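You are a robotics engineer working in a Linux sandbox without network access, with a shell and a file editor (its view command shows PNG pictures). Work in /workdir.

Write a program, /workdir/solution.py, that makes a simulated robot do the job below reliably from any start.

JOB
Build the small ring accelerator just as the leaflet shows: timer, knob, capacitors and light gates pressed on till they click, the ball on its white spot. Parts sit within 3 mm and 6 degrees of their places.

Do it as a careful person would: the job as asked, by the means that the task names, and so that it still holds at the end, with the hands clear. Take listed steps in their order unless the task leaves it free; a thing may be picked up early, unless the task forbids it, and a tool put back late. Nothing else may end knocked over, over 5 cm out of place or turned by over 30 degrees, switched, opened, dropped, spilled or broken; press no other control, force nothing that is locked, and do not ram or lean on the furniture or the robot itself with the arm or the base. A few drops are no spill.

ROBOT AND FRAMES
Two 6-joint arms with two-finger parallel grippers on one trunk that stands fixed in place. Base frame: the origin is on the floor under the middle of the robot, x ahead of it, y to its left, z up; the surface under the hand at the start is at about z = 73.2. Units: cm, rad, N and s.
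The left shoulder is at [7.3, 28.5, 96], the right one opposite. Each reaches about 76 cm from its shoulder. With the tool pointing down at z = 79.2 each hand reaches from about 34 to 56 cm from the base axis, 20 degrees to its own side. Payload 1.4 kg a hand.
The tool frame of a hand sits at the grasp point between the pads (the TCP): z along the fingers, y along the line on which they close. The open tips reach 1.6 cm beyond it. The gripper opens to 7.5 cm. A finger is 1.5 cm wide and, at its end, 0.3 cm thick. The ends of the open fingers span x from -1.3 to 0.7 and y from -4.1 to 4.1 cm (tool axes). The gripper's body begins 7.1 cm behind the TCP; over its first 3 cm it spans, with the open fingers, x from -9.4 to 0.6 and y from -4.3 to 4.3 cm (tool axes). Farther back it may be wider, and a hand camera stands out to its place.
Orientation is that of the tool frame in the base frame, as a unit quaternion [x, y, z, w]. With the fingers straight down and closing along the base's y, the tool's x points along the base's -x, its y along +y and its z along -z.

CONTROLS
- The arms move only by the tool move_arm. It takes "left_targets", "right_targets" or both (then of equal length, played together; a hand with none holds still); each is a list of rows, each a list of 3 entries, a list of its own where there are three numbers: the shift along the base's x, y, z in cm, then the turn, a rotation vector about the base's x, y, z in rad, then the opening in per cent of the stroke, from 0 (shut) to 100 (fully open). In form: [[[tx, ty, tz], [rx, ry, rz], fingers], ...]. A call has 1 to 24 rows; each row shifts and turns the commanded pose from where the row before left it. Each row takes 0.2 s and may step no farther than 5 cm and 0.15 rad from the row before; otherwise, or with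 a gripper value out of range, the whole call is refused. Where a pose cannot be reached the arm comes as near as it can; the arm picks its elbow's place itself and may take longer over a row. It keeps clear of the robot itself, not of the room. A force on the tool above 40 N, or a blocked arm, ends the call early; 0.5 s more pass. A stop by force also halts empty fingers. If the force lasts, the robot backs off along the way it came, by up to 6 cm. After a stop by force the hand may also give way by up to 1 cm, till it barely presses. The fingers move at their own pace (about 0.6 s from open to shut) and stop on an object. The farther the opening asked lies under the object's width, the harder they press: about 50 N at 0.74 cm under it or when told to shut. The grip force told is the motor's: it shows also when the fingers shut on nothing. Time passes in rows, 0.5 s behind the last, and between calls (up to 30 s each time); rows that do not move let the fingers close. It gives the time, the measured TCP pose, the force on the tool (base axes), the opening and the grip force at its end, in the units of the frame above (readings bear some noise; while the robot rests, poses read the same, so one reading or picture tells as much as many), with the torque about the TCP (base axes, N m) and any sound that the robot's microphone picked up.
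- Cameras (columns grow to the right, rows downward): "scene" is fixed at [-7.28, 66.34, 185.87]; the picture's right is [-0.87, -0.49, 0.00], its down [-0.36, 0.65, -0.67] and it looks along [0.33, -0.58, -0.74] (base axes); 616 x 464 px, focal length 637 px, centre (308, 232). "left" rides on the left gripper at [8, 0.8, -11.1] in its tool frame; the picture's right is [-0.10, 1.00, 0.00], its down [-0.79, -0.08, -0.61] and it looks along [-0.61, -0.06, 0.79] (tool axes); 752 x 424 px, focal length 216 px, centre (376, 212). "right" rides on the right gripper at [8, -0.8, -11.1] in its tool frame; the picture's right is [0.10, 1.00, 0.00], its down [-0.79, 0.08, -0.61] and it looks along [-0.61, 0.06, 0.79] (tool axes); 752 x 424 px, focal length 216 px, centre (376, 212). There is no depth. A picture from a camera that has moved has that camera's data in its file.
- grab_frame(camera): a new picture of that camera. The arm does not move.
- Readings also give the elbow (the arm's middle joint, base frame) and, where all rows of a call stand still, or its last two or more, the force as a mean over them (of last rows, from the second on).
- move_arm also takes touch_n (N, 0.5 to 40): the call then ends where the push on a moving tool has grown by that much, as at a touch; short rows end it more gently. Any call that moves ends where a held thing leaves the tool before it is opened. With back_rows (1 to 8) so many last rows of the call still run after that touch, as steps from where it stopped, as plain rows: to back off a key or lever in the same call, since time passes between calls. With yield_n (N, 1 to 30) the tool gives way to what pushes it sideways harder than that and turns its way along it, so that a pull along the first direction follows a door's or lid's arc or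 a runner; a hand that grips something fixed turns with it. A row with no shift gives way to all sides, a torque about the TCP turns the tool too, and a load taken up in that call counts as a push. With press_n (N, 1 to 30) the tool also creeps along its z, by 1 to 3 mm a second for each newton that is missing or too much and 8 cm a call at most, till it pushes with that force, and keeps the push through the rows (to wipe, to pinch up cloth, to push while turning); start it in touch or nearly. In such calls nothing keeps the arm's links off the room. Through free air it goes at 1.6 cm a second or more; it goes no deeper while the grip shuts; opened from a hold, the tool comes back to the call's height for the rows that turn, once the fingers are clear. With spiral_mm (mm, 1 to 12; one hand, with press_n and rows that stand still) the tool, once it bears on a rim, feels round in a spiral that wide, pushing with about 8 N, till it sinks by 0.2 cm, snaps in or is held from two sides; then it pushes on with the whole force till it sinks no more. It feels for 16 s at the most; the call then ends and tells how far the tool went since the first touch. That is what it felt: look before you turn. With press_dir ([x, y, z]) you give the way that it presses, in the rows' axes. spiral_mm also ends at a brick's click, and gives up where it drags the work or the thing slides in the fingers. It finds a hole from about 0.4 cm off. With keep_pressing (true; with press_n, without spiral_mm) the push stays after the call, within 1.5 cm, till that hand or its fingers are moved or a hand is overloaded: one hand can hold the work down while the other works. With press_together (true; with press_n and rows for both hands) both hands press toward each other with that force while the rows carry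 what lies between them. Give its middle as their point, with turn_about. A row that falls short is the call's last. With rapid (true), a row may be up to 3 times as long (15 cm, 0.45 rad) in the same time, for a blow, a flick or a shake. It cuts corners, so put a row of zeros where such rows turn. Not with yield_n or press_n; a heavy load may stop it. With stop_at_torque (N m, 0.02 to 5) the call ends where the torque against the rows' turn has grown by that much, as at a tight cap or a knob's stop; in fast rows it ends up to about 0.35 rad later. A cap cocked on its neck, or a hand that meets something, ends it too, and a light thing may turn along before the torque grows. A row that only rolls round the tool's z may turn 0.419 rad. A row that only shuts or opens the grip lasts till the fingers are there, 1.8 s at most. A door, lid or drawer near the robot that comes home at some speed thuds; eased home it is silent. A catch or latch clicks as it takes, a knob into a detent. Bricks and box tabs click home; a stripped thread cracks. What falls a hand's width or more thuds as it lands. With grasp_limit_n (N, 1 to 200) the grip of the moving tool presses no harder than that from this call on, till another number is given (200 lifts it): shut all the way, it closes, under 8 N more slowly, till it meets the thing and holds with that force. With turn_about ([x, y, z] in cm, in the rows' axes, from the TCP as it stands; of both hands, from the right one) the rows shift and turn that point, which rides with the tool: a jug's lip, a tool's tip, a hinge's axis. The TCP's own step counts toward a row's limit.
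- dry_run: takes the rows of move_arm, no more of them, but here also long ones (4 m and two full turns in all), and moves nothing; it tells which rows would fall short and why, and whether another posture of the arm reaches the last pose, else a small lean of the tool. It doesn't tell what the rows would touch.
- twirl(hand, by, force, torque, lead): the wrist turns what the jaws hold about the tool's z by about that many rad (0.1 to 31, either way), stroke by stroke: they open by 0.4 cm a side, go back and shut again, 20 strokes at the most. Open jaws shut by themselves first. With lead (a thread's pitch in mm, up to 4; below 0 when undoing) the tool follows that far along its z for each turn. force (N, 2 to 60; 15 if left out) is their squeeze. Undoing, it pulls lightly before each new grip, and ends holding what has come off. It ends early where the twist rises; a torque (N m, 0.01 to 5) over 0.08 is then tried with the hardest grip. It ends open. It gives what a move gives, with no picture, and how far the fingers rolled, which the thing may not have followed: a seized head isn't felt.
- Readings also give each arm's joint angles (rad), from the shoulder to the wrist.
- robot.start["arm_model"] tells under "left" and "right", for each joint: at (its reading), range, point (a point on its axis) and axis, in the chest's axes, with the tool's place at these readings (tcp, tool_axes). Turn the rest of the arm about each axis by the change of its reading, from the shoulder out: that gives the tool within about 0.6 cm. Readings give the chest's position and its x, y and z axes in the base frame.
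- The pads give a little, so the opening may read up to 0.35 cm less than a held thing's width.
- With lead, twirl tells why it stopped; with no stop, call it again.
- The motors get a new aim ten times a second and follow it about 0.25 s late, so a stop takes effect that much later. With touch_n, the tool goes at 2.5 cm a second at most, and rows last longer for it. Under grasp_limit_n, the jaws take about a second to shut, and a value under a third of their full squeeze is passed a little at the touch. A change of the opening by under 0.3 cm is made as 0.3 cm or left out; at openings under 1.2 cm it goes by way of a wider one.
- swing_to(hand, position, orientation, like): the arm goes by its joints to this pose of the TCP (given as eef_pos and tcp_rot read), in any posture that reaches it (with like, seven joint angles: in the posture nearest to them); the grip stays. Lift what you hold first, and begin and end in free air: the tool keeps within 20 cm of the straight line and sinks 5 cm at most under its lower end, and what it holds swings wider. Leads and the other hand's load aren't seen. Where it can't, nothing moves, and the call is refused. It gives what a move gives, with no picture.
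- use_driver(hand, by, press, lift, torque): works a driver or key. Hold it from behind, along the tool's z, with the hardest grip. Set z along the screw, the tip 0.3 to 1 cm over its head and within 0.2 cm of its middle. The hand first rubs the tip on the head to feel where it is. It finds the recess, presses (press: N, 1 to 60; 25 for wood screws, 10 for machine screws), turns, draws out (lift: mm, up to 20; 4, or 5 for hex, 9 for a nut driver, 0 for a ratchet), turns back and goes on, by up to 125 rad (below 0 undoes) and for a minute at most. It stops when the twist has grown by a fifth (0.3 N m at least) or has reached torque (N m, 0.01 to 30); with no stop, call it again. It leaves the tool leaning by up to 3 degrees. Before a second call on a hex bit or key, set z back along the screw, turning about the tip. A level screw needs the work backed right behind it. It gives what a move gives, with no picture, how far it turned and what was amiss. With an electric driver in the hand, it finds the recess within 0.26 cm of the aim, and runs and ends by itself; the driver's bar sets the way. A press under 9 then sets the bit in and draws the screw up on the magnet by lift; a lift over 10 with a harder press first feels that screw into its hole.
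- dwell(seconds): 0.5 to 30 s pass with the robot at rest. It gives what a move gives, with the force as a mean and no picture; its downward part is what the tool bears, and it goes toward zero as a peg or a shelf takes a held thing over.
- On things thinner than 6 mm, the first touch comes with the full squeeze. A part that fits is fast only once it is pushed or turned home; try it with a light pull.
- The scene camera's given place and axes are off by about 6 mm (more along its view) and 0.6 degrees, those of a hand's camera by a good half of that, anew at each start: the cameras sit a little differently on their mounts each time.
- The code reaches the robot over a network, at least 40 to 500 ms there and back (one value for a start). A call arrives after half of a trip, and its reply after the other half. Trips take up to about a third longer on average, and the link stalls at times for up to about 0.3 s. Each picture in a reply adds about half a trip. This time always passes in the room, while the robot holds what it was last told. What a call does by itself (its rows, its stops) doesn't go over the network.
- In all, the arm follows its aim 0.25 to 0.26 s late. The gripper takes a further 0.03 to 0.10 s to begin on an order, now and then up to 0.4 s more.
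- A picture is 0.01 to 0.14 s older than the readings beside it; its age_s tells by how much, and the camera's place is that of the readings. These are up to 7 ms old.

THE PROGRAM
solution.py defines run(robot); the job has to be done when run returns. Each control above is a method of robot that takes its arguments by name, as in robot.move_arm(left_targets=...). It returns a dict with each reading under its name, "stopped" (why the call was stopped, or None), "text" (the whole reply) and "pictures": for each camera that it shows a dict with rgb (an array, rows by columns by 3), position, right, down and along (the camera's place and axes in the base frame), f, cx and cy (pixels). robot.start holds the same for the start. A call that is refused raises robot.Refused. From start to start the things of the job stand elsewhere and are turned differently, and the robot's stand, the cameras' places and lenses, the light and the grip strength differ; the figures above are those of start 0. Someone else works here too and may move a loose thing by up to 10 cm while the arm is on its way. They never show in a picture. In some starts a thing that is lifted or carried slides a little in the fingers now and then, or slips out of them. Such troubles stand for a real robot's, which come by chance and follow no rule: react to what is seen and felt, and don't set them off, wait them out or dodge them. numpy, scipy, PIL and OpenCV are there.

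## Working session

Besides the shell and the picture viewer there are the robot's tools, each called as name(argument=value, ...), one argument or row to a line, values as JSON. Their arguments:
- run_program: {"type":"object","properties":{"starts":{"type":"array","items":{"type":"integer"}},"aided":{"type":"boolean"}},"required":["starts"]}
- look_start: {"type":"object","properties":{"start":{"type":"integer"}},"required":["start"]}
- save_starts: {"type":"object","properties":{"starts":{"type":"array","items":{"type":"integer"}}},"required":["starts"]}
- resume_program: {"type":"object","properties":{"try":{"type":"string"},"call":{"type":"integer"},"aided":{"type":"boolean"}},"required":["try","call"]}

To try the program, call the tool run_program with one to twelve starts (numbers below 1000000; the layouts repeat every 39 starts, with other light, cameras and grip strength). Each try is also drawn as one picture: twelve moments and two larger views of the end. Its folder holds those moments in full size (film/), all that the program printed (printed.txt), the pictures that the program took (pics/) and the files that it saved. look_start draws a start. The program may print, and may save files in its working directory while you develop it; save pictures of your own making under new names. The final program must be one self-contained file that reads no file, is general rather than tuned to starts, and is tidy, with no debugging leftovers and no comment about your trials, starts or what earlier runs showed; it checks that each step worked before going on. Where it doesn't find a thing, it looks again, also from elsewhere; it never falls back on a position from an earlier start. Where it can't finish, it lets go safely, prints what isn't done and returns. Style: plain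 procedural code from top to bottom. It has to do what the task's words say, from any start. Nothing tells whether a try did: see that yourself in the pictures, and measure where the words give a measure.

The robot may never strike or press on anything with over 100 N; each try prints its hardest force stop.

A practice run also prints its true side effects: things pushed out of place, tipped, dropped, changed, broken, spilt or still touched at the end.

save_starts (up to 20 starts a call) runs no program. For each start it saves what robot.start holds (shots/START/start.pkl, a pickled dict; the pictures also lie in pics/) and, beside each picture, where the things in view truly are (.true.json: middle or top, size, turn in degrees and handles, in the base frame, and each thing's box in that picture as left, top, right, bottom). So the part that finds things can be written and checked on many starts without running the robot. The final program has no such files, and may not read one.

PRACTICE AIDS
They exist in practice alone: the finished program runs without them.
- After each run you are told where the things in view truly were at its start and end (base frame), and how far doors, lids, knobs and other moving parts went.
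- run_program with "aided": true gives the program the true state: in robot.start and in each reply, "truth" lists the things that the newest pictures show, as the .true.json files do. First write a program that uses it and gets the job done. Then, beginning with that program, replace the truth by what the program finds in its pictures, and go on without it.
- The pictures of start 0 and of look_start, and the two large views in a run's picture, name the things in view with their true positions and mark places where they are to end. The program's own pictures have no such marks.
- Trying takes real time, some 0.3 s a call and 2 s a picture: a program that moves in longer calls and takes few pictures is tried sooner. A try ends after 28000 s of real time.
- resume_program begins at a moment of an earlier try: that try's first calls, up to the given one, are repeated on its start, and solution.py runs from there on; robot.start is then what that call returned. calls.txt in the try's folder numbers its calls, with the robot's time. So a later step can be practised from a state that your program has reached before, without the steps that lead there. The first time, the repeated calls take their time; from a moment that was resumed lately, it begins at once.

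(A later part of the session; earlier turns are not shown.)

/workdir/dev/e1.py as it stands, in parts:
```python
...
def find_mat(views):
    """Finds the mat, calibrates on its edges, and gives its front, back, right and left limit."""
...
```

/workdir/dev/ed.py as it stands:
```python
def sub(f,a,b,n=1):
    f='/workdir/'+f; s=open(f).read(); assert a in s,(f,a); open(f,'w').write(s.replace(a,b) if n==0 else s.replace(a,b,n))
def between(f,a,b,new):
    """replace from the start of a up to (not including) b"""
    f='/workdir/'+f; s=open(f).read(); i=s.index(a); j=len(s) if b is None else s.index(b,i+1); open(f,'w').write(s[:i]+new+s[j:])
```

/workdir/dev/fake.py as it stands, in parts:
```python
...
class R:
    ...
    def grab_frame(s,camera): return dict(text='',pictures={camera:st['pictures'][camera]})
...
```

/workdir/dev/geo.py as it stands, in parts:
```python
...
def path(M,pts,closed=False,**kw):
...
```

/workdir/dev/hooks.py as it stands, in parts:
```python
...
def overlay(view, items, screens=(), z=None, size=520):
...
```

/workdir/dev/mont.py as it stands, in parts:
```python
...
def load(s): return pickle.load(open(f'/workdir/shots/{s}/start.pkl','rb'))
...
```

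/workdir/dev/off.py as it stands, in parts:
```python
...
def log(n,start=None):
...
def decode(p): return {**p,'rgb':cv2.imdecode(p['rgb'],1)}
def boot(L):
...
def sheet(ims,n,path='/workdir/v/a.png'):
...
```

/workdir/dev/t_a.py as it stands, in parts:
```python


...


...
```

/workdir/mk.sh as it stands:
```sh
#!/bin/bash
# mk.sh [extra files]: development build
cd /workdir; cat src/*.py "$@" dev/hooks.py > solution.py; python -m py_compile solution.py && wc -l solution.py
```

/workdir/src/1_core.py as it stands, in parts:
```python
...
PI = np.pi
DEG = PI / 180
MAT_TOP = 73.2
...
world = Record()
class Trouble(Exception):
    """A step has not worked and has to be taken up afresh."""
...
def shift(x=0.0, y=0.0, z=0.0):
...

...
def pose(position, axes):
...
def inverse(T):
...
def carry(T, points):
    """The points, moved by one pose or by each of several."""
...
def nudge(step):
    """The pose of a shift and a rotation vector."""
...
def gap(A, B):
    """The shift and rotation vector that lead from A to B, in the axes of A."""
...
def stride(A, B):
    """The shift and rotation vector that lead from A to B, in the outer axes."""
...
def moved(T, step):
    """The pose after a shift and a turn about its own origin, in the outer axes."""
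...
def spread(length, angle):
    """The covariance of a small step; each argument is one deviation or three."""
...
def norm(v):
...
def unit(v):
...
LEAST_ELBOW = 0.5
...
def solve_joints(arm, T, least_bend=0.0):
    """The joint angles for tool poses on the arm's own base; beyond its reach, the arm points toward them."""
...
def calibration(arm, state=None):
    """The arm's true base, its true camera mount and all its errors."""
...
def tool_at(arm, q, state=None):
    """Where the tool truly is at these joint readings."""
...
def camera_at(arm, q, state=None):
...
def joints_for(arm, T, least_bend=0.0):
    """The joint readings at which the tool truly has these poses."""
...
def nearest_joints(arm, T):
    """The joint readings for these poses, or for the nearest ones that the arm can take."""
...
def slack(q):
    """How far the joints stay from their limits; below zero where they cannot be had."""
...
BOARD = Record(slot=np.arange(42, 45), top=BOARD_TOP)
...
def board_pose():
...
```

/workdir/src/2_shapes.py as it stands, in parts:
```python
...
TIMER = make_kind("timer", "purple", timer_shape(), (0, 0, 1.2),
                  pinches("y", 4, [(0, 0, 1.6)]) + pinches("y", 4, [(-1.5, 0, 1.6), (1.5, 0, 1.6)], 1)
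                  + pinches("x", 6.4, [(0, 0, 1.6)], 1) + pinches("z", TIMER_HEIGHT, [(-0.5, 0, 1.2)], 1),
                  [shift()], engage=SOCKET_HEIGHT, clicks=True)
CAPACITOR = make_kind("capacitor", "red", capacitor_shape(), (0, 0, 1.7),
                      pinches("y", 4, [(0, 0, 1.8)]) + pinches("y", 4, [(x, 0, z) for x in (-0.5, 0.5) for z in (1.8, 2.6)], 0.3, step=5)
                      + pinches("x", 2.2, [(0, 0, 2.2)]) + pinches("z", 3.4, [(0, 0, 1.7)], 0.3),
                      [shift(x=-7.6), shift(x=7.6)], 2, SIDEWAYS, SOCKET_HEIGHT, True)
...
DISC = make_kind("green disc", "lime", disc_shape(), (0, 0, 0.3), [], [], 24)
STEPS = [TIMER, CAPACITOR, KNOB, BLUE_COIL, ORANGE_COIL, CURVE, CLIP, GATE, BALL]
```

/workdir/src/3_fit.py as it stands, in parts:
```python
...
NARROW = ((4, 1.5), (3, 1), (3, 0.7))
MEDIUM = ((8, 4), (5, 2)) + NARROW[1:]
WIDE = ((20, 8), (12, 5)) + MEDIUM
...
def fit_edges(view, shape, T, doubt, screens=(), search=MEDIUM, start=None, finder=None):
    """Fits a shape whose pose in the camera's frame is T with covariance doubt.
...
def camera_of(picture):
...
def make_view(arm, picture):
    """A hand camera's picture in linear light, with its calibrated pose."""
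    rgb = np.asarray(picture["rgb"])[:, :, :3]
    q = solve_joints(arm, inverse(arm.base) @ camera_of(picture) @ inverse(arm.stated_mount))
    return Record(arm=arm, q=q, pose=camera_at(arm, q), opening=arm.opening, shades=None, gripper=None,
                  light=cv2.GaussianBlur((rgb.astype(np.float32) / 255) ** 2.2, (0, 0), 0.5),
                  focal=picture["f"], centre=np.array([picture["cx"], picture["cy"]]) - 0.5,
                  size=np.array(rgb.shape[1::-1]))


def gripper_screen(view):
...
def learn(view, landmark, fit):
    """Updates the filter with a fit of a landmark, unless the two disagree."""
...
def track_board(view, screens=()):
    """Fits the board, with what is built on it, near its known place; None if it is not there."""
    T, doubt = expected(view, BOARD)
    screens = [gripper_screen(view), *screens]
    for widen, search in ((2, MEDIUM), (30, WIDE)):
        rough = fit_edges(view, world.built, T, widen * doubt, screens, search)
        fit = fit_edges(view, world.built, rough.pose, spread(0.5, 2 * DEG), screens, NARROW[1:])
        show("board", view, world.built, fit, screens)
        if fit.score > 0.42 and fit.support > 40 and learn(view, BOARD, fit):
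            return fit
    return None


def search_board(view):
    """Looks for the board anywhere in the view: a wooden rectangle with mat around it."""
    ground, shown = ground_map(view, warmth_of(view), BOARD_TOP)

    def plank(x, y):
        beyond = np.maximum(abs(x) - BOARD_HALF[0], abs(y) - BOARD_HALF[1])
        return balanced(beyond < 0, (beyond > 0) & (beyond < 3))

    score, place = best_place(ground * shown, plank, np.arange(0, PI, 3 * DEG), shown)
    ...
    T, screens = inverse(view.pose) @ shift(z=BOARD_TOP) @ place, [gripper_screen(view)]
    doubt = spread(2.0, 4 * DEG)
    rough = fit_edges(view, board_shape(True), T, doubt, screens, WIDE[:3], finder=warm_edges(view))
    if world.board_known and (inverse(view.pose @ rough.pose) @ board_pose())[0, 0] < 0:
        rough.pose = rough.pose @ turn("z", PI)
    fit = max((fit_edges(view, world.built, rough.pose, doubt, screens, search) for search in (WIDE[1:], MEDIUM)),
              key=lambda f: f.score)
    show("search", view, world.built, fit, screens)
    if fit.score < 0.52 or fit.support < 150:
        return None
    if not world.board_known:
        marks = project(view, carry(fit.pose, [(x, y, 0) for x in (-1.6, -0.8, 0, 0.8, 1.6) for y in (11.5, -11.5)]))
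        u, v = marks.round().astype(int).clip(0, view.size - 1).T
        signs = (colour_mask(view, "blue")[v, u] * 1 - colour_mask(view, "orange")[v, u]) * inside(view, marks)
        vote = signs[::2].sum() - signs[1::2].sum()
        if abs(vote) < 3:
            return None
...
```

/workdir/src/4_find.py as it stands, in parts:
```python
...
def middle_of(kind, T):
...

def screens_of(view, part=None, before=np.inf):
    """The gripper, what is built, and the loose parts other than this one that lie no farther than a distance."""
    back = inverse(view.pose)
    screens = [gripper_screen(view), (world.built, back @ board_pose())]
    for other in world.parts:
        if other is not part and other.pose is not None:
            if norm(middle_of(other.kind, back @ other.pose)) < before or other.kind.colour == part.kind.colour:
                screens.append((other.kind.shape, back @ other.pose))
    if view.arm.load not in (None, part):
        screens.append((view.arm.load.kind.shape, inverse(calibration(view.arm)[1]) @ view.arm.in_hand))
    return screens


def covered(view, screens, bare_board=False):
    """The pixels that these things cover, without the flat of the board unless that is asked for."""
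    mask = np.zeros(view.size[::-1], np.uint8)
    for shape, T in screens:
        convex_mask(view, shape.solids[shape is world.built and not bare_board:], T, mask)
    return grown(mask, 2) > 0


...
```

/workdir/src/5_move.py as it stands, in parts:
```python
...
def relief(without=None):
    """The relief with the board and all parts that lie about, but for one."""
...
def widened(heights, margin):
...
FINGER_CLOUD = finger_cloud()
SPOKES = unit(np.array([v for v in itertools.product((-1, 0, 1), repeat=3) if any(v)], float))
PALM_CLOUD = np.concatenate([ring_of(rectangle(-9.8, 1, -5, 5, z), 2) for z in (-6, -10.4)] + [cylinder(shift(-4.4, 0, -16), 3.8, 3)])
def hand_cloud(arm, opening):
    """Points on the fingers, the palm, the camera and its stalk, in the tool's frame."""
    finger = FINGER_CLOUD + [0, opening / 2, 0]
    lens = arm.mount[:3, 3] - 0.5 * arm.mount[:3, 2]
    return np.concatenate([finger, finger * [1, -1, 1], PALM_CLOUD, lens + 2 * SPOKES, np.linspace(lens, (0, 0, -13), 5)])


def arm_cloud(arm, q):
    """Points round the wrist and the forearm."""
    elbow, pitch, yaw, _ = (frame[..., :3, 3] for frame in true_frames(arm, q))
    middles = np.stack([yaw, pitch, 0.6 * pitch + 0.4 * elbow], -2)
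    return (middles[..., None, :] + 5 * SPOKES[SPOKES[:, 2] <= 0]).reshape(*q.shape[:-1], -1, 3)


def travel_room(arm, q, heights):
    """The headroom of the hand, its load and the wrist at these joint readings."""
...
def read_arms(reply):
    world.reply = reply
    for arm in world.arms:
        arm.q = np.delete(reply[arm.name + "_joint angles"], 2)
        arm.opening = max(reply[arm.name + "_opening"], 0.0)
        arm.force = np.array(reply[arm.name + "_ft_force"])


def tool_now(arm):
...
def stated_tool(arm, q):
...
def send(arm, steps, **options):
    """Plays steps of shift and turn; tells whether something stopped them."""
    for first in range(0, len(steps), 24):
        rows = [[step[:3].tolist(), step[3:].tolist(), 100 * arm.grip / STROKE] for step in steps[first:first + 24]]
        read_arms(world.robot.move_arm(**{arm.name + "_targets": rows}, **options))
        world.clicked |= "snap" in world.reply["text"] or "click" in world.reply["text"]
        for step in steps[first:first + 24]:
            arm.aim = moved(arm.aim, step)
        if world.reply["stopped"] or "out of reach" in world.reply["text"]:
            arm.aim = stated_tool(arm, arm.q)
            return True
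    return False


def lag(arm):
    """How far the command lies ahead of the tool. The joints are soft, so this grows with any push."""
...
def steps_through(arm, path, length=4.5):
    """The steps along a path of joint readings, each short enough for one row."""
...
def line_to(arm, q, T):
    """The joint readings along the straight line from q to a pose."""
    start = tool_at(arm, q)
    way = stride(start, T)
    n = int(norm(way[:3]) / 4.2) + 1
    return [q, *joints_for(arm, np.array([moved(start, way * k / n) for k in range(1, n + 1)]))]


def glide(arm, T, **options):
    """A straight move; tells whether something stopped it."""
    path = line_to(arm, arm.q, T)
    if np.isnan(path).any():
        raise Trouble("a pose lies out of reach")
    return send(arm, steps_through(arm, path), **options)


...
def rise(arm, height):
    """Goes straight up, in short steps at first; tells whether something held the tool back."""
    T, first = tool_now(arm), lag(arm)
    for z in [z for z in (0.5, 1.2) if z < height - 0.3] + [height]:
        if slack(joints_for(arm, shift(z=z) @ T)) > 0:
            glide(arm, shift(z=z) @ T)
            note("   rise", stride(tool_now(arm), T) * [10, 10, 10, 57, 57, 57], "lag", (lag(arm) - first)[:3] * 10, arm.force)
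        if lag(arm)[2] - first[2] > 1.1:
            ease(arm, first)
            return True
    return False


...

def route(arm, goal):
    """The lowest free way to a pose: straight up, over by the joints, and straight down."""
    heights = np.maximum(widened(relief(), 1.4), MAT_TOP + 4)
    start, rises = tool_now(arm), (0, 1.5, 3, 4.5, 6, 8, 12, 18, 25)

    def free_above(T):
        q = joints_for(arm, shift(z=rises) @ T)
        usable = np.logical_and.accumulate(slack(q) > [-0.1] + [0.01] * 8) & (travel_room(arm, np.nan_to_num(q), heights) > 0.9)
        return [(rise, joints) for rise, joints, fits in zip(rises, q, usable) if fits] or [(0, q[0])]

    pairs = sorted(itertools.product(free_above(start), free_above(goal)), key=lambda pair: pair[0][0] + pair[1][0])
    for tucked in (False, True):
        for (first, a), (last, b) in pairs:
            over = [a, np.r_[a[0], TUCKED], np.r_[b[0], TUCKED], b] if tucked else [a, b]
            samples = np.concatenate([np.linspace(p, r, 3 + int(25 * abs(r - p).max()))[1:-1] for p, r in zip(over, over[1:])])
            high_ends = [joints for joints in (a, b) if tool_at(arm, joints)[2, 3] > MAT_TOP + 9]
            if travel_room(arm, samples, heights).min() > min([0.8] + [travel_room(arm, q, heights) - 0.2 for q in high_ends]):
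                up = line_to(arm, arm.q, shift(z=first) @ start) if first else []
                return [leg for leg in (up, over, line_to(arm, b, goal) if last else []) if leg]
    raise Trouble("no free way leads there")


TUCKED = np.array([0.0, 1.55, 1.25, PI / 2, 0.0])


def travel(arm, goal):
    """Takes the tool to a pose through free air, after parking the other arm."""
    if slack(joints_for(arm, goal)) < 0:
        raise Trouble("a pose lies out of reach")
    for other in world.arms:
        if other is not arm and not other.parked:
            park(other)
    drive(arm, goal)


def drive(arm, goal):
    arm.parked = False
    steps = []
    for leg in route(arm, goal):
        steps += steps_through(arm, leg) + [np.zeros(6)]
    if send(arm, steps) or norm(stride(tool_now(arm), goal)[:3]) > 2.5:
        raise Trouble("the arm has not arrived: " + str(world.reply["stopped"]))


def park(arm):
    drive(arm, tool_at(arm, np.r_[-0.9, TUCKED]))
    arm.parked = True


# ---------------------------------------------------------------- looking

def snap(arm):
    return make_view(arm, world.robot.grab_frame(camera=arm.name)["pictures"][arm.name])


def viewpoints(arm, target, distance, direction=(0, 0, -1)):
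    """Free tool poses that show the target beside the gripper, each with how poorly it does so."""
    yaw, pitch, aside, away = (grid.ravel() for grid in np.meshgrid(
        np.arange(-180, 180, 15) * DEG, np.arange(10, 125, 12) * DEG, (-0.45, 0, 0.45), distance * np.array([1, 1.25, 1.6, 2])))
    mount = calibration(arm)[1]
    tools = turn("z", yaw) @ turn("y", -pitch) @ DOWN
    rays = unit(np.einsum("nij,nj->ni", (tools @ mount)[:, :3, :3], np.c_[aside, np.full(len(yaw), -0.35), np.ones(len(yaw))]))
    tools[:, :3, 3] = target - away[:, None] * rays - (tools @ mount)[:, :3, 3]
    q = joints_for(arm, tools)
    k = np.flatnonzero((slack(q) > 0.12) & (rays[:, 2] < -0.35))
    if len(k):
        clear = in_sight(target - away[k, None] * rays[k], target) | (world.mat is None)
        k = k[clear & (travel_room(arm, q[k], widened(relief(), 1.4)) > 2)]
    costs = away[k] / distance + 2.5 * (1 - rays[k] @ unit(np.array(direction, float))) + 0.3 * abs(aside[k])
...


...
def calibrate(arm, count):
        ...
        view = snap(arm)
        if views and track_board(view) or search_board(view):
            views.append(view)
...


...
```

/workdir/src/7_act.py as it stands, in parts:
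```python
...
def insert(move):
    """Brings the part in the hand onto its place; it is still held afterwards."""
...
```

```bash
cd /workdir/dev && cat > t2.py <<'E'
from off import *
S.note=lambda *a:None
L=log(10,16); boot(L); out=[]; n=0
print(L[0]['pictures']['right']['right'],L[0]['pictures']['right']['position'],L[0]['right_eef_pos'],L[0]['right_tcp_rot'],L[0]['right_joint angles'])
for i,e in enumerate(L[1:],1):
    if e['call']!='grab_frame': read_arms(e); last=e; continue
    n+=1
    c=e['args']['camera']
    arm=world.arms[c=='right']
    Tc=camera_of(e['pictures'][c]) @ inverse(arm.stated_mount)
    Te=pose(last[c+'_eef_pos'],Rotation.from_quat(last[c+'_tcp_rot']).as_matrix())
    Tq=stated_tool(arm,arm.q)
    q=solve_joints(arm, inverse(arm.base) @ Tc)
    out.append(np.r_[stride(Te,Tc)*[10,10,10,57,57,57],stride(Te,Tq)*[10,10,10,57,57,57]])
    if n in (7,9,30,31,45,70,71,111,170): print(n,out[-1][:6],out[-1][6:],((q-arm.q)*1000).round())
o=np.array(out); print(np.percentile(abs(o),[50,90,99],axis=0))
E
python t2.py
```

```text
[-0.1   1.   -0.01] [ 21.85 -40.73 105.81] [29.97, -40.07, 94.63] [0.0, 1.0, -0.005, -0.001] [-0.335, 0.117, 0.0, 1.838, 1.185, 1.581, -0.333]
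7 [ 0.45 -2.02 -1.39 -0.08  0.1  -0.11] [ 0.1  -0.17  0.03 -0.07 -0.08  0.04] [ -3.  -7.  18. -10.  -3.  -1.]
9 [-0.85  1.79 -0.53  0.24 -0.2  -0.02] [ 0.26  0.17  0.01  0.1  -0.05  0.03] [ -0.  -9.  19. -10.   4.  -1.]
30 [-1.94  2.38  0.05 -0.05  0.2   0.07] [-0.22  0.21 -0.37  0.02  0.14  0.05] [ 5. -8. 13. -9.  1.  7.]
31 [-1.26  1.22  0.59 -0.08 -0.04 -0.01] [-0.28  0.3  -0.31  0.07  0.1   0.06] [ 3. -9. 12. -9.  2.  5.]
45 [ 0.49  0.4   0.05 -0.1   0.05  0.04] [-0.13 -0.2   0.01 -0.01  0.    0.04] [ -2. -10.  21. -12.  -2.  -2.]
70 [-0.44  2.33 -0.48  0.2  -0.23  0.05] [ 0.45 -0.05  0.31 -0.03 -0.06  0.03] [-1. -4. 11. -7.  5. -1.]
71 [ 0.36  2.21 -0.06  0.33 -0.43  0.09] [ 0.34  0.13  0.04  0.09 -0.04  0.04] [-1. -4.  9. -7.  8. -0.]
111 [-0.84  1.23 -0.56  0.22 -0.13  0.03] [ 0.19 -0.08  0.32 -0.01 -0.06  0.03] [ -2. -10.  25. -17.   4.  -2.]
170 [-0.07  1.75 -0.11  0.07 -0.21  0.03] [-0.18 -0.47 -0.06 -0.08  0.05 -0.02] [ -0. -38.  78. -40.   5.   0.]
[[0.5  0.46 0.32 0.09 0.08 0.06 0.21 0.22 0.21 0.04 0.05 0.04]
 [1.12 1.79 0.81 0.23 0.2  0.14 0.49 0.5  0.49 0.09 0.11 0.12]
 [2.7  2.9  2.81 0.4  0.4  0.23 0.69 0.66 0.77 0.13 0.17 0.17]]
```

```bash
cd /workdir/dev && cat > t2.py <<'E'
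from off import *
S.note=lambda *a:None
L=log(11,7); np.set_printoptions(precision=4)
print(L[1]['pictures']['right']['right'].tolist(),L[1]['pictures']['right']['position'].tolist())
L0=log(10,7); boot(L0); arm=world.arms[1]; prev=None
np.set_printoptions(precision=2)
for i,e in enumerate(L[1:22],1):
    if e['call']=='grab_frame': T=camera_of(e['pictures']['right']) @ inverse(arm.stated_mount); t=e['pictures']['right']['age_s']
    else: T=pose(e['right_eef_pos'],Rotation.from_quat(e['right_tcp_rot']).as_matrix()); t=e['time_s']
    if prev is not None: print(e['call'][:5],t,stride(prev,T)*[10,10,10,57,57,57])
    prev=T
E
python t2.py
```

```text
[0.4541, 0.8908, 0.0173] [34.65, -64.62, 87.01]
grab_ 0.022 [ 0.72 -0.61  0.16 -0.15 -0.14  0.01]
dwell 92.5 [-1.26  0.96 -1.92  0.26  0.26 -0.07]
grab_ 0.045 [ 0.31 -0.   -0.33  0.03 -0.02  0.09]
dwell 93.9 [-0.31  0.    0.33 -0.03  0.02 -0.09]
move_ 95.2 [-26.2   49.    75.1    2.45  -3.81 -15.84]
move_ 96.6 [ 12.2  -31.9  -74.8   -2.19   4.58  15.62]
grab_ 0.023 [-0.11  0.04 -0.6   0.   -0.05  0.01]
grab_ 0.02 [-0.    0.   -0.11  0.    0.   -0.  ]
dwell 98.2 [ 0.01 -0.04  0.5  -0.    0.05 -0.01]
grab_ 0.023 [-0.01  0.06 -0.52  0.01 -0.05  0.02]
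dwell 99.6 [ 0.01  0.04  0.42 -0.01  0.05 -0.02]
move_ 100.8 [ -4.6   23.1   65.7    4.05  -2.36 -15.63]
move_ 102.1 [ 11.2  -33.4  -67.5   -3.78   1.74  15.33]
grab_ 0.022 [-0.04  0.03 -0.47 -0.05  0.    0.03]
grab_ 0.019 [-0.01  0.01 -0.01  0.    0.    0.  ]
dwell 103.7 [ 0.04 -0.04  0.28  0.05 -0.01 -0.03]
grab_ 0.022 [-0.05  0.03 -0.28 -0.05  0.01  0.03]
dwell 105.1 [ 0.05 -0.03  0.28  0.05 -0.01 -0.03]
move_ 106.2 [ -5.3   24.2   77.7    2.84  -2.89 -15.41]
move_ 107.7 [ 10.8  -28.8  -68.5   -3.48   2.93  15.53]
```

```bash
cd /workdir/dev && cat > t2.py <<'E'
from off import *
S.note=lambda *a:None
np.set_printoptions(precision=1)
for r,s,pics in ((10,16,(29,30,31,32,33,70,71,72,111,180,181,191)),(10,6,range(24,44))):
  L=log(r,s); boot(L); n=0; print(r,s)
  for i,e in enumerate(L[1:],1):
    if e['call']!='grab_frame': read_arms(e); last=e; continue
    n+=1
    c=e['args']['camera']; arm=world.arms[c=='right']
    Tc=camera_of(e['pictures'][c]) @ inverse(arm.stated_mount)
    Te=pose(last[c+'_eef_pos'],Rotation.from_quat(last[c+'_tcp_rot']).as_matrix())
    rows=last['args'].get(c+'_targets',[[[0]*3,[0]*3]])
    if n in pics: print(n,'diff',stride(Te,Tc)[:3]*10,'tool',gap(Te,Tc)[:3]*10,'rows',len(rows),np.array(rows[-1][0])*10,'yaw',round(np.degrees(np.arctan2(Te[1,0],Te[0,0]))),'pitch',round(np.degrees(np.arccos(-Te[2,2]))))
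E
python t2.py
```

```text
10 16
29 diff [-1.   1.5  0.5] tool [-1.4  1.   0.6] rows 17 [0. 0. 0.] yaw -90 pitch 45
30 diff [-1.9  2.4  0.1] tool [-1.7  2.   1.6] rows 1 [-0.9 -0.3 -1.8] yaw -90 pitch 45
31 diff [-1.3  1.2  0.6] tool [-1.3  1.3  0.4] rows 4 [0. 0. 0.] yaw -89 pitch 45
32 diff [-0.6  1.3  0.6] tool [-1.4  0.6  0.5] rows 1 [ 0.3 -0.5 -7.7] yaw -90 pitch 45
33 diff [-1.   1.2  0.4] tool [-1.1  1.   0.5] rows 4 [0. 0. 0.] yaw -90 pitch 45
70 diff [-0.4  2.3 -0.5] tool [ 1.3 -2.   0.3] rows 9 [0. 0. 0.] yaw 45 pitch 4
71 diff [ 0.4  2.2 -0.1] tool [ 1.9 -1.2 -0. ] rows 1 [-0.3  0.1 -2.4] yaw 47 pitch 3
72 diff [-0.6  2.9 -0.9] tool [ 1.7 -2.5  0.8] rows 2 [ 4.9 -1.7  5. ] yaw 47 pitch 4
111 diff [-0.8  1.2 -0.6] tool [ 1.  -1.1  0.7] rows 9 [0. 0. 0.] yaw 82 pitch 12
180 diff [-0.5  0.2 -0.2] tool [0.5 0.2 0.1] rows 4 [ 1.5 -0.5  7. ] yaw -180 pitch 14
181 diff [-0.3  0.3 -0.1] tool [ 0.3  0.3 -0.1] rows 1 [-0.  -1.5 -3.2] yaw 179 pitch 16
191 diff [ 0.4 -0.2 -0. ] tool [-0.4 -0.1  0. ] rows 1 [-0.8 -1.5 -4.6] yaw 175 pitch 4
10 6
24 diff [ 1.6  0.9 -0.2] tool [-0.8 -1.7  0.1] rows 18 [0. 0. 0.] yaw -84 pitch 2
25 diff [ 1.8  0.8 -0.3] tool [-0.6 -1.9  0.2] rows 1 [-0.9  0.4 -8. ] yaw -84 pitch 3
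26 diff [ 1.5  0.7 -0.5] tool [-0.8 -1.5  0.4] rows 14 [0. 0. 0.] yaw -93 pitch 3
27 diff [ 1.3  0.5 -0.2] tool [-0.6 -1.3  0.1] rows 1 [-0.5  1.  -2.1] yaw -94 pitch 3
28 diff [ 1.5  0.6 -0.4] tool [-0.7 -1.5  0.4] rows 1 [ 0.5  0.1 28.2] yaw -93 pitch 3
29 diff [ 0.1 -0.6 -0.1] tool [ 0.  -0.6  0.1] rows 10 [0. 0. 0.] yaw -166 pitch 3
30 diff [ 0.1 -0.4  0.2] tool [-0.  -0.4 -0.2] rows 1 [-0.1 -0.1 -8. ] yaw -167 pitch 2
31 diff [ 0.4 -0.9 -0.2] tool [ 0.1 -1.   0.2] rows 12 [0. 0. 0.] yaw -149 pitch 3
32 diff [0.4 2.2 0.2] tool [ 1.2 -1.7  0.7] rows 4 [0. 0. 0.] yaw 29 pitch 39
33 diff [0.5 2.7 0.3] tool [ 1.5 -2.1  0.9] rows 1 [ 0.1 -0.3 -7.7] yaw 29 pitch 39
34 diff [ 0.7 -0.4  0.2] tool [-0.6 -0.4  0.4] rows 4 [0. 0. 0.] yaw -179 pitch 47
35 diff [ 1.5  0.5 -0.4] tool [-0.5 -1.5  0.3] rows 18 [0. 0. 0.] yaw -89 pitch 3
36 diff [ 1.2  0.7 -0.3] tool [-0.6 -1.3  0.2] rows 1 [-0.2 -0.4 -1.6] yaw -87 pitch 3
37 diff [-0.2 -0.3 -0.1] tool [ 0.1 -0.3  0.2] rows 18 [0. 0. 0.] yaw 177 pitch 2
38 diff [-0.1 -0.3 -0.2] tool [ 0.1 -0.3  0.2] rows 1 [ 0.3  0.2 -1.9] yaw 177 pitch 3
39 diff [-0.3 -0.2 -0.1] tool [ 0.3 -0.3  0.2] rows 2 [1.7 1.8 4.8] yaw 177 pitch 3
40 diff [-0.1 -1.  -0.3] tool [ 0.  -1.   0.3] rows 1 [-0.3 -1.7 -1.7] yaw 177 pitch 4
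41 diff [-0.3 -0.6 -0.1] tool [ 0.3 -0.6  0.1] rows 2 [2.6 1.4 4.4] yaw 177 pitch 3
42 diff [ 0.1 -0.7  0.2] tool [-0.1 -0.7 -0.2] rows 1 [-1.7  0.4 -1.5] yaw 177 pitch 3
43 diff [-0.2 -0.3  0. ] tool [ 0.2 -0.3 -0. ] rows 1 [ 1.5  0.4 30.4] yaw 177 pitch 3
```

```bash
cd /workdir/dev && cat > t2.py <<'E'
from off import *
from scipy.optimize import least_squares
S.note=lambda *a:None
np.set_printoptions(precision=2)
for r,s in ((10,16),(10,6),(8,0)):
  L=log(r,s); boot(L); D=[]
  for i,e in enumerate(L[1:],1):
    if e['call']!='grab_frame': read_arms(e); last=e; continue
    c=e['args']['camera']; arm=world.arms[1]
    if c=='right': D.append((pose(last[c+'_eef_pos'],Rotation.from_quat(last[c+'_tcp_rot']).as_matrix()),camera_of(e['pictures'][c]),stated_tool(arm,arm.q),arm.q))
  D=D[:40]+D[40::4]
  for name,use in (('mount',0),('mount+base',1)):
    def res(x): return np.concatenate([stride(moved(Te@arm.stated_mount@nudge(x[:6]),x[6:]*use),C)*[10,10,10,57,57,57] for Te,C,_,_ in D]+[x*1e-3])
    f=least_squares(res,np.zeros(12),loss='soft_l1',f_scale=0.3); R=f.fun[:-12].reshape(-1,6)
    print(r,s,len(D),name,'rms',np.sqrt((R**2).mean(0)),'med',np.median(abs(R),0),'base',f.x[6:]*[10,10,10,57,57,57])
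  print((arm.stated_mount@nudge(f.x[:6]))[:3].round(3).tolist())
E
python t2.py
```

```text
10 16 67 mount rms [0.6  0.67 0.43 0.07 0.08 0.06] med [0.53 0.52 0.21 0.05 0.06 0.04] base [0. 0. 0. 0. 0. 0.]
10 16 67 mount+base rms [0.22 0.36 0.37 0.06 0.07 0.06] med [0.14 0.19 0.15 0.04 0.05 0.04] base [-0.92 -0.15  1.    0.03 -0.07 -0.03]
[[0.098, -0.787, -0.609, 8.044], [0.995, 0.077, 0.06, -0.79], [-0.0, -0.612, 0.791, -11.093]]
10 6 42 mount rms [0.47 0.93 0.22 0.07 0.07 0.06] med [0.34 0.61 0.14 0.06 0.05 0.04] base [0. 0. 0. 0. 0. 0.]
10 6 42 mount+base rms [0.21 0.23 0.18 0.05 0.05 0.05] med [0.11 0.15 0.11 0.05 0.03 0.03] base [ 0.1   1.04  1.   -0.06 -0.06 -0.04]
[[0.098, -0.787, -0.609, 8.04], [0.995, 0.078, 0.06, -0.793], [0.0, -0.612, 0.791, -11.098]]
8 0 12 mount rms [0.5  0.41 0.22 0.06 0.05 0.06] med [0.33 0.24 0.1  0.03 0.04 0.06] base [0. 0. 0. 0. 0. 0.]
8 0 12 mount+base rms [0.11 0.22 0.17 0.04 0.03 0.06] med [0.07 0.09 0.11 0.02 0.02 0.05] base [-0.72 -0.33  1.04  0.07 -0.04 -0.12]
[[0.099, -0.787, -0.609, 8.046], [0.995, 0.078, 0.061, -0.788], [-0.0, -0.612, 0.791, -11.076]]
```

```bash
cd /workdir/dev && cat > t2.py <<'E'
from off import *
import t as TT
np.set_printoptions(precision=1)
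mv=S.make_view
for s in (0,5,6,7,8,15,16,19):
  for mode in (0,1):
    chis=[]; mis=[]
    def note(*a):
        if a[0]=='learn': chis.append((a[1][0],a[2][0],a[6]))
    S.note=note
    L=log(8,s); boot(L); V=[]
    for e in L[1:]:
        if e['call']!='grab_frame': read_arms(e); continue
        c=e['args']['camera']; arm=world.arms[c=='right']
        v=make_view(arm,decode(e['pictures'][c]))
        m=stride(stated_tool(arm,arm.q)@arm.stated_mount,camera_of(e['pictures'][c])); mis.append(norm(m*[10,10,10,200,200,200]))
        if mode: v.q=arm.q.copy(); v.pose=camera_at(arm,v.q)
        if not world.board_known: world.board_known=bool(search_board(v))
        else: track_board(v) or search_board(v)
        V.append(v)
        if len(V)==23: break
    V=V[-8:][::-1]+V[1:-8]
    for v in V: v.pose=camera_at(v.arm,v.q)
    try: find_mat(V)
    except Trouble: pass
    print(s,mode,[(k,len(c),round(np.mean(c),1),round(max(c))) for k in ('rb','lb','rm','lm') for c in [[x[2] for x in chis if x[0]+x[1]==k]] if c] .__repr__().replace('np.float64',''), 'mis',np.sort(mis)[-3:] if mode else '')
E
python t2.py
```

```text
0 0 [('rb', 10, (4.1), 10), ('lb', 11, (6.7), 13), ('rm', 9, (1.4), 4), ('lm', 8, (3.0), 5)] mis 
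0 1 [('rb', 10, (3.9), 9), ('lb', 11, (7.1), 16), ('rm', 10, (1.7), 4), ('lm', 9, (2.9), 6)] mis [1.6 1.9 2.1]
5 0 [('rb', 11, (10.3), 33), ('lb', 11, (6.3), 23), ('rm', 10, (4.2), 20), ('lm', 10, (2.6), 6)] mis 
5 1 [('rb', 11, (9.4), 30), ('lb', 11, (7.0), 20), ('rm', 10, (4.0), 19), ('lm', 10, (2.7), 8)] mis [2.4 2.5 2.6]
6 0 [('rb', 11, (4.3), 11), ('lb', 11, (4.0), 9), ('rm', 10, (2.4), 11), ('lm', 11, (2.4), 4)] mis 
6 1 [('rb', 11, (3.5), 8), ('lb', 11, (5.0), 8), ('rm', 10, (2.7), 11), ('lm', 11, (2.7), 6)] mis [2.3 2.6 3.4]
7 0 [('rb', 11, (6.8), 36), ('lb', 23, (122.0), 208), ('rm', 11, (1.9), 4), ('lm', 11, (74.8), 159)] mis 
7 1 [('rb', 11, (7.7), 44), ('lb', 22, (126.9), 206), ('rm', 11, (1.8), 4), ('lm', 11, (67.8), 155)] mis [2.2 2.3 2.5]
8 0 [('rb', 10, (5.0), 12), ('lb', 11, (2.9), 10), ('rm', 11, (1.6), 4), ('lm', 9, (11.1), 85)] mis 
8 1 [('rb', 10, (4.7), 13), ('lb', 11, (2.2), 5), ('rm', 11, (2.0), 5), ('lm', 9, (10.1), 76)] mis [2.8 2.8 3. ]
15 0 [('rb', 12, (2.9), 8), ('lb', 11, (4.6), 8), ('rm', 11, (1.2), 2), ('lm', 11, (1.9), 4)] mis 
15 1 [('rb', 12, (3.8), 9), ('lb', 11, (4.3), 8), ('rm', 11, (1.6), 6), ('lm', 11, (2.1), 6)] mis [2.  2.4 2.6]
16 0 [('rb', 12, (5.5), 21), ('lb', 10, (4.5), 9), ('rm', 11, (1.7), 3), ('lm', 9, (2.1), 4)] mis 
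16 1 [('rb', 12, (6.3), 18), ('lb', 10, (5.7), 19), ('rm', 11, (2.4), 6), ('lm', 10, (2.8), 6)] mis [2.2 2.2 2.2]
19 0 [('rb', 14, (2.5), 5), ('lb', 7, (5.2), 9), ('rm', 15, (1.2), 3), ('lm', 6, (2.6), 8)] mis 
19 1 [('rb', 14, (3.1), 6), ('lb', 6, (5.4), 10), ('rm', 15, (1.6), 6), ('lm', 6, (3.2), 9)] mis [2.  2.3 2.4]
```

```bash
cd /workdir/dev && cat > e1.py <<'E'
from ed import *
sub('src/3_fit.py','''    rgb = np.asarray(picture["rgb"])[:, :, :3]
    q = solve_joints(arm, inverse(arm.base) @ camera_of(picture) @ inverse(arm.stated_mount))
    return Record(arm=arm, q=q, pose=camera_at(arm, q), opening''','''    rgb = np.asarray(picture["rgb"])[:, :, :3]
    return Record(arm=arm, q=arm.q, pose=camera_at(arm, arm.q), opening''')
E
python e1.py; cd ..; ./mk.sh dev/t_a.py; cd dev; cat > t2.py <<'E'
from off import *
np.set_printoptions(precision=1)
ims=[]
def note(*a):
    if a[0]=='learn' and a[1]=='left': print(len(V)+1,*a[2:7],world.state[:6]*57.3,world.state[6:9])
def show(tag,view,shape,fit,screens=()):
    if view.arm.name=='left' and len(ims)<4:
        im=overlay(view,[(shape,fit.pose)],screens); ims.append(cv2.resize(im,None,fx=520/max(im.shape),fy=520/max(im.shape)))
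S.note=note; S.show=show
L=log(8,7); boot(L); V=[]
for e in L[1:]:
    if e['call']!='grab_frame': read_arms(e); continue
    c=e['args']['camera']; arm=world.arms[c=='right']
    v=make_view(arm,decode(e['pictures'][c]))
    if not world.board_known: world.board_known=bool(search_board(v))
    else: track_board(v) or search_board(v)
    V.append(v)
    if len(V)==12: break
sheet(ims,2)
E
python t2.py
```

```text
2107 solution.py
9 board 0.42 427 chi 6.8 [0. 0. 0. 0. 0. 0.] [0. 0. 0.]
10 board 0.77 691 chi 202.1 [ 0.  -0.4 -0.2  4.   0.7 -0.3] [ 1.  -0.3  0.6]
10 board 0.77 692 chi 202.2 [ 0.  -0.4 -0.2  4.   0.7 -0.3] [ 1.  -0.3  0.6]
10 board 0.77 692 chi 202.2 [ 0.  -0.4 -0.2  4.   0.7 -0.3] [ 1.  -0.3  0.6]
10 board 0.77 692 chi 148.4 [ 0.  -0.4 -0.2  4.   0.7 -0.3] [ 1.  -0.3  0.6]
11 board 0.75 662 chi 128.7 [ 0.  -0.4 -0.2  4.   0.7 -0.3] [ 1.  -0.3  0.6]
11 board 0.75 662 chi 128.7 [ 0.  -0.4 -0.2  4.   0.7 -0.3] [ 1.  -0.3  0.6]
12 board 0.78 554 chi 93.4 [ 0.  -0.4 -0.2  4.   0.7 -0.3] [ 1.  -0.3  0.6]
12 board 0.78 554 chi 94.7 [ 0.  -0.4 -0.2  4.   0.7 -0.3] [ 1.  -0.3  0.6]
12 board 0.78 554 chi 94.9 [ 0.  -0.4 -0.2  4.   0.7 -0.3] [ 1.  -0.3  0.6]
12 board 0.78 554 chi 94.9 [ 0.  -0.4 -0.2  4.   0.7 -0.3] [ 1.  -0.3  0.6]
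```

View /workdir/v/a.png

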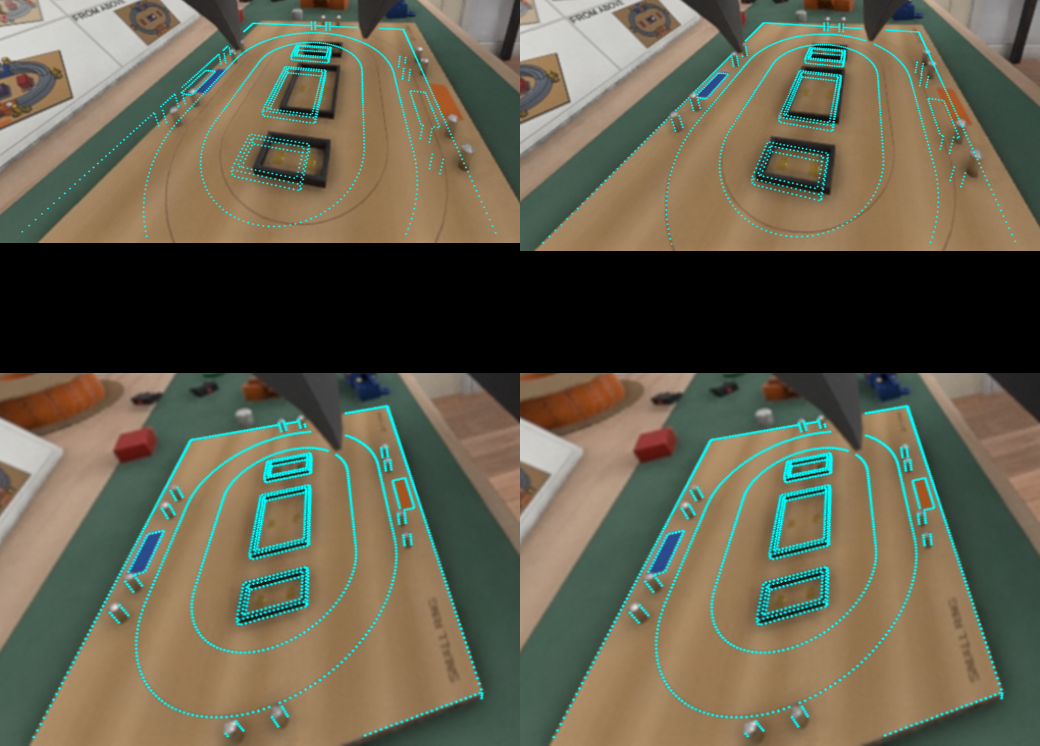

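```bash
cd /workdir && for f in runs/010_start16 runs/010_start6 runs/008_start5 runs/008_start19; do grep '] learn' $f/notes.txt | head -2 | cut -c1-100;  grep '] learn' $f/notes.txt | awk '{print $6, $9}' | sort -n | awk '{a[NR]=$1"/"$2} END{for(i=1;i<=8;i++) printf "%s ", a[i]; print "... median", a[int(NR/2)], NR}'; done; cd runs/010_start16/show; ls | grep -c board
```

```text
[8s c3 p1] learn right 0.8 411 chi 0.4 [45.12  6.47  0.02]
[15s c5 p2] learn right 0.8 810 chi 5.7 [45.06  6.25  0.01]
0.51/167.8 0.51/228.1 0.51/53.9 0.63/13.6 0.64/19.6 0.65/38.5 0.66/20.7 0.67/0.7 ... median 0.71/7.0 154
[9s c3 p1] learn right 0.82 759 chi 1.2 [35.87 -7.33 -1.63]
[16s c5 p2] learn right 0.76 836 chi 2.3 [35.55 -7.35 -1.63]
0.72/0.6 0.75/5.6 0.75/6.5 0.75/7.1 0.76/2.3 0.76/3.2 0.76/9.3 0.77/1.2 ... median 0.78/6.5 37
[8s c3 p1] learn right 0.76 570 chi 0.6 [ 46.34 -18.92  -1.53]
[14s c5 p2] learn right 0.77 785 chi 6.2 [ 46.08 -19.89  -1.59]
0.71/5.3 0.72/1.0 0.73/7.0 0.74/8.7 0.75/6.4 0.76/0.6 0.76/5.0 0.77/11.5 ... median 0.77/8.2 22
[51s c19 p9] learn right 0.84 862 chi 0.5 [ 34.08 -29.83  -1.57]
[58s c21 p10] learn right 0.8 850 chi 1.5 [ 33.81 -29.94  -1.59]
0.66/2.8 0.68/6.5 0.69/3.9 0.69/4.4 0.7/3.1 0.7/7.5 0.71/1.6 0.71/8.3 ... median 0.73/8.2 21
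152
```

```bash
cd /workdir/dev && cat > e1.py <<'E'
from ed import *
# ---- board fit thresholds
between('src/3_fit.py','    for widen, search in ((2, MEDIUM), (30, WIDE)):','def search_board','''    fits = []
    for widen, search in ((2, MEDIUM), (30, WIDE)):
        if all(fit.score < 0.62 for fit in fits):
            rough = fit_edges(view, world.built, T, widen * doubt, screens, search)
            fits.append(fit_edges(view, world.built, rough.pose, spread(0.5, 2 * DEG), screens, NARROW[1:]))
    fit = max(fits, key=lambda f: f.score)
    show("board", view, world.built, fit, screens)
    return fit if fit.score > 0.54 and fit.support > 40 and learn(view, BOARD, fit) else None


''')
sub('src/3_fit.py','if fit.score < 0.52 or fit.support < 150:','if fit.score < 0.54 or fit.support < 150:')
# ---- screens
between('src/4_find.py','def screens_of(','def covered(','''def screens_of(view, part=None, before=np.inf):
    """The gripper, what is built, and the other loose parts that have this one's colour or lie nearer than a distance."""
    back = inverse(view.pose)
    screens = [gripper_screen(view), (world.built, back @ board_pose())]
    for other in world.parts:
        if other is not part and other.pose is not None:
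            if norm(middle_of(other.kind, back @ other.pose)) < before or part and other.kind.colour == part.kind.colour:
                screens.append((other.kind.shape, back @ other.pose))
    if view.arm.load is not None and view.arm.load is not part:
        screens.append((view.arm.load.kind.shape, inverse(calibration(view.arm)[1]) @ view.arm.in_hand))
    return screens


''')
# ---- moving
sub('src/5_move.py','SPOKES = unit(np.array([v for v in itertools.product((-1, 0, 1), repeat=3) if any(v)], float))','''CUBE = np.array([v for v in itertools.product((-1, 0, 1), repeat=3) if any(v)], float)''')
sub('src/5_move.py','''    lens = arm.mount[:3, 3] - 0.5 * arm.mount[:3, 2]
    return np.concatenate([finger, finger * [1, -1, 1], PALM_CLOUD, lens + 2 * SPOKES, np.linspace(lens, (0, 0, -13), 5)])''',
'''    camera = carry(arm.mount, 1.3 * CUBE - [0, 0, 0.5])
    return np.concatenate([finger, finger * [1, -1, 1], PALM_CLOUD, camera, np.linspace(camera.mean(0), (0, 0, -13), 5)])''')
sub('src/5_move.py','5 * SPOKES[SPOKES[:, 2] <= 0]','5 * unit(CUBE[CUBE[:, 2] <= 0])')
sub('src/5_move.py','''        world.clicked |= "snap" in world.reply["text"] or "click" in world.reply["text"]
''','')
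sub('src/5_move.py','''    world.reply = reply
''','''    world.reply = reply
    world.clicked |= any(line.startswith("heard") and ("snap" in line or "click" in line) for line in reply["text"].splitlines())
''')
sub('src/5_move.py','[q, *joints_for(arm, np.array([moved','[q, *nearest_joints(arm, np.array([moved')
sub('src/5_move.py','''    path = line_to(arm, arm.q, T)
    if np.isnan(path).any():
        raise Trouble("a pose lies out of reach")
    return send(arm, steps_through(arm, path), **options)''','''    return send(arm, steps_through(arm, line_to(arm, arm.q, T)), **options)''')
sub('src/5_move.py','''        if slack(joints_for(arm, shift(z=z) @ T)) > 0:
            glide(arm, shift(z=z) @ T)
            note("   rise", stride(tool_now(arm), T) * [10, 10, 10, 57, 57, 57], "lag", (lag(arm) - first)[:3] * 10, arm.force)
''','''        glide(arm, shift(z=z) @ T)
        note("   rise", stride(tool_now(arm), T) * [10, 10, 10, 57, 57, 57], "lag", (lag(arm) - first)[:3] * 10, arm.force)
''')
between('src/5_move.py','def route(','def travel(','''TUCKED = np.array([0.0, 1.55, 1.25, PI / 2, 0.0])
RISES = (0, 1.5, 3, 4.5, 6, 8, 12, 18, 25)


def ways_up(arm, T, heights):
    """The heights above a pose at which the arm is in free air, with its joint readings there."""
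    q = nearest_joints(arm, shift(z=RISES) @ T)
    free = (travel_room(arm, q, heights) > 0.9) & (slack(q) > min(slack(q[0]), 0) - 0.1)
    return [(rise, joints) for rise, joints, usable in zip(RISES, q, free) if usable] or [(0, q[0])]


def route(arm, goal):
    """The lowest free way to a pose: straight up, over by the joints, and straight down."""
    start, bare = tool_now(arm), relief()
    for heights in (np.maximum(widened(bare, 1.4), MAT_TOP + 4), widened(bare, 0.4)):
        pairs = sorted(itertools.product(ways_up(arm, start, heights), ways_up(arm, goal, heights)), key=lambda p: p[0][0] + p[1][0])
        for tucked, ((first, a), (last, b)) in itertools.product((False, True), pairs):
            over = [a, np.r_[a[0], TUCKED], np.r_[b[0], TUCKED], b] if tucked else [a, b]
            samples = np.concatenate([np.linspace(p, r, 3 + int(25 * abs(r - p).max()))[1:-1] for p, r in zip(over, over[1:])])
            high_ends = [q for q in (a, b) if tool_at(arm, q)[2, 3] > MAT_TOP + 9]
            if travel_room(arm, samples, heights).min() > min([0.8] + [travel_room(arm, q, heights) - 0.2 for q in high_ends]):
                up = line_to(arm, arm.q, shift(z=first) @ start) if first else []
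                return [leg for leg in (up, over, line_to(arm, b, goal) if last else []) if leg]
    raise Trouble("no free way leads there")


''')
between('src/5_move.py','def snap(','def viewpoints(','''def wait(seconds):
    read_arms(world.robot.dwell(seconds=seconds))


def snap(arm):
    """A view from the hand's camera, taken when the arm has come to rest."""
    if arm.q[2] < LEAST_ELBOW + 0.08:
        wait(1)
    for _ in range(3):
        picture = world.robot.grab_frame(camera=arm.name)["pictures"][arm.name]
        view = make_view(arm, picture)
        if norm(stride(stated_tool(arm, arm.q) @ arm.stated_mount, camera_of(picture)) * [1, 1, 1, 20, 20, 20]) < 0.5:
            break
        note("  still moving")
        wait(1)
    return view


''')
sub('src/5_move.py','if views and track_board(view) or search_board(view):','if (views and track_board(view)) or search_board(view):')
sub('src/2_shapes.py','STEPS = [TIMER, CAPACITOR,','STEPS = [CAPACITOR, TIMER,')
E
python e1.py; grep -h -m2 heard /workdir/runs/010_start6/notes.txt; python - <<'E'
import sys; sys.path.insert(0,'/workdir/dev')
from off import *
L=log(10,6)
print([e['text'] for e in L if 'heard' in e['text']][0][-420:])
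print(set(str(e.get('stopped')) for r in (6,16,0) for e in log(10,r)))
E
```

```text
[202s c76 p27] TEXT ['heard: snap']
[449s c188 p42] TEXT ['heard: snap']
 -0.011, -0.031]
right_ft_force: [-2.8, -2.2, 22.4]
right_torque: [0.53, 0.26, -0.07]
right_opening: 3.91
right_finger_force: 49.8
right_joint angles: [0.749, 0.768, 0.0, 1.648, 0.785, 1.593, -0.757]
right_elbow: [20.9, -16.19, 114.98]
right joints allow a turn about the tool's z of: [2.967, -1.222]
chest position: [-0.03, -0.02, 96.0]
chest axes: [[1.0, 0.0, 0.0003], [0.0, 1.0, 0.0], [-0.0003, 0.0, 1.0]]
heard: snap
{'stopped in row 2 (left hand): the force on the tool passed its limit at 40 N (the readings are from after the stop); the commanded pose is now the measured one', 'None'}
```

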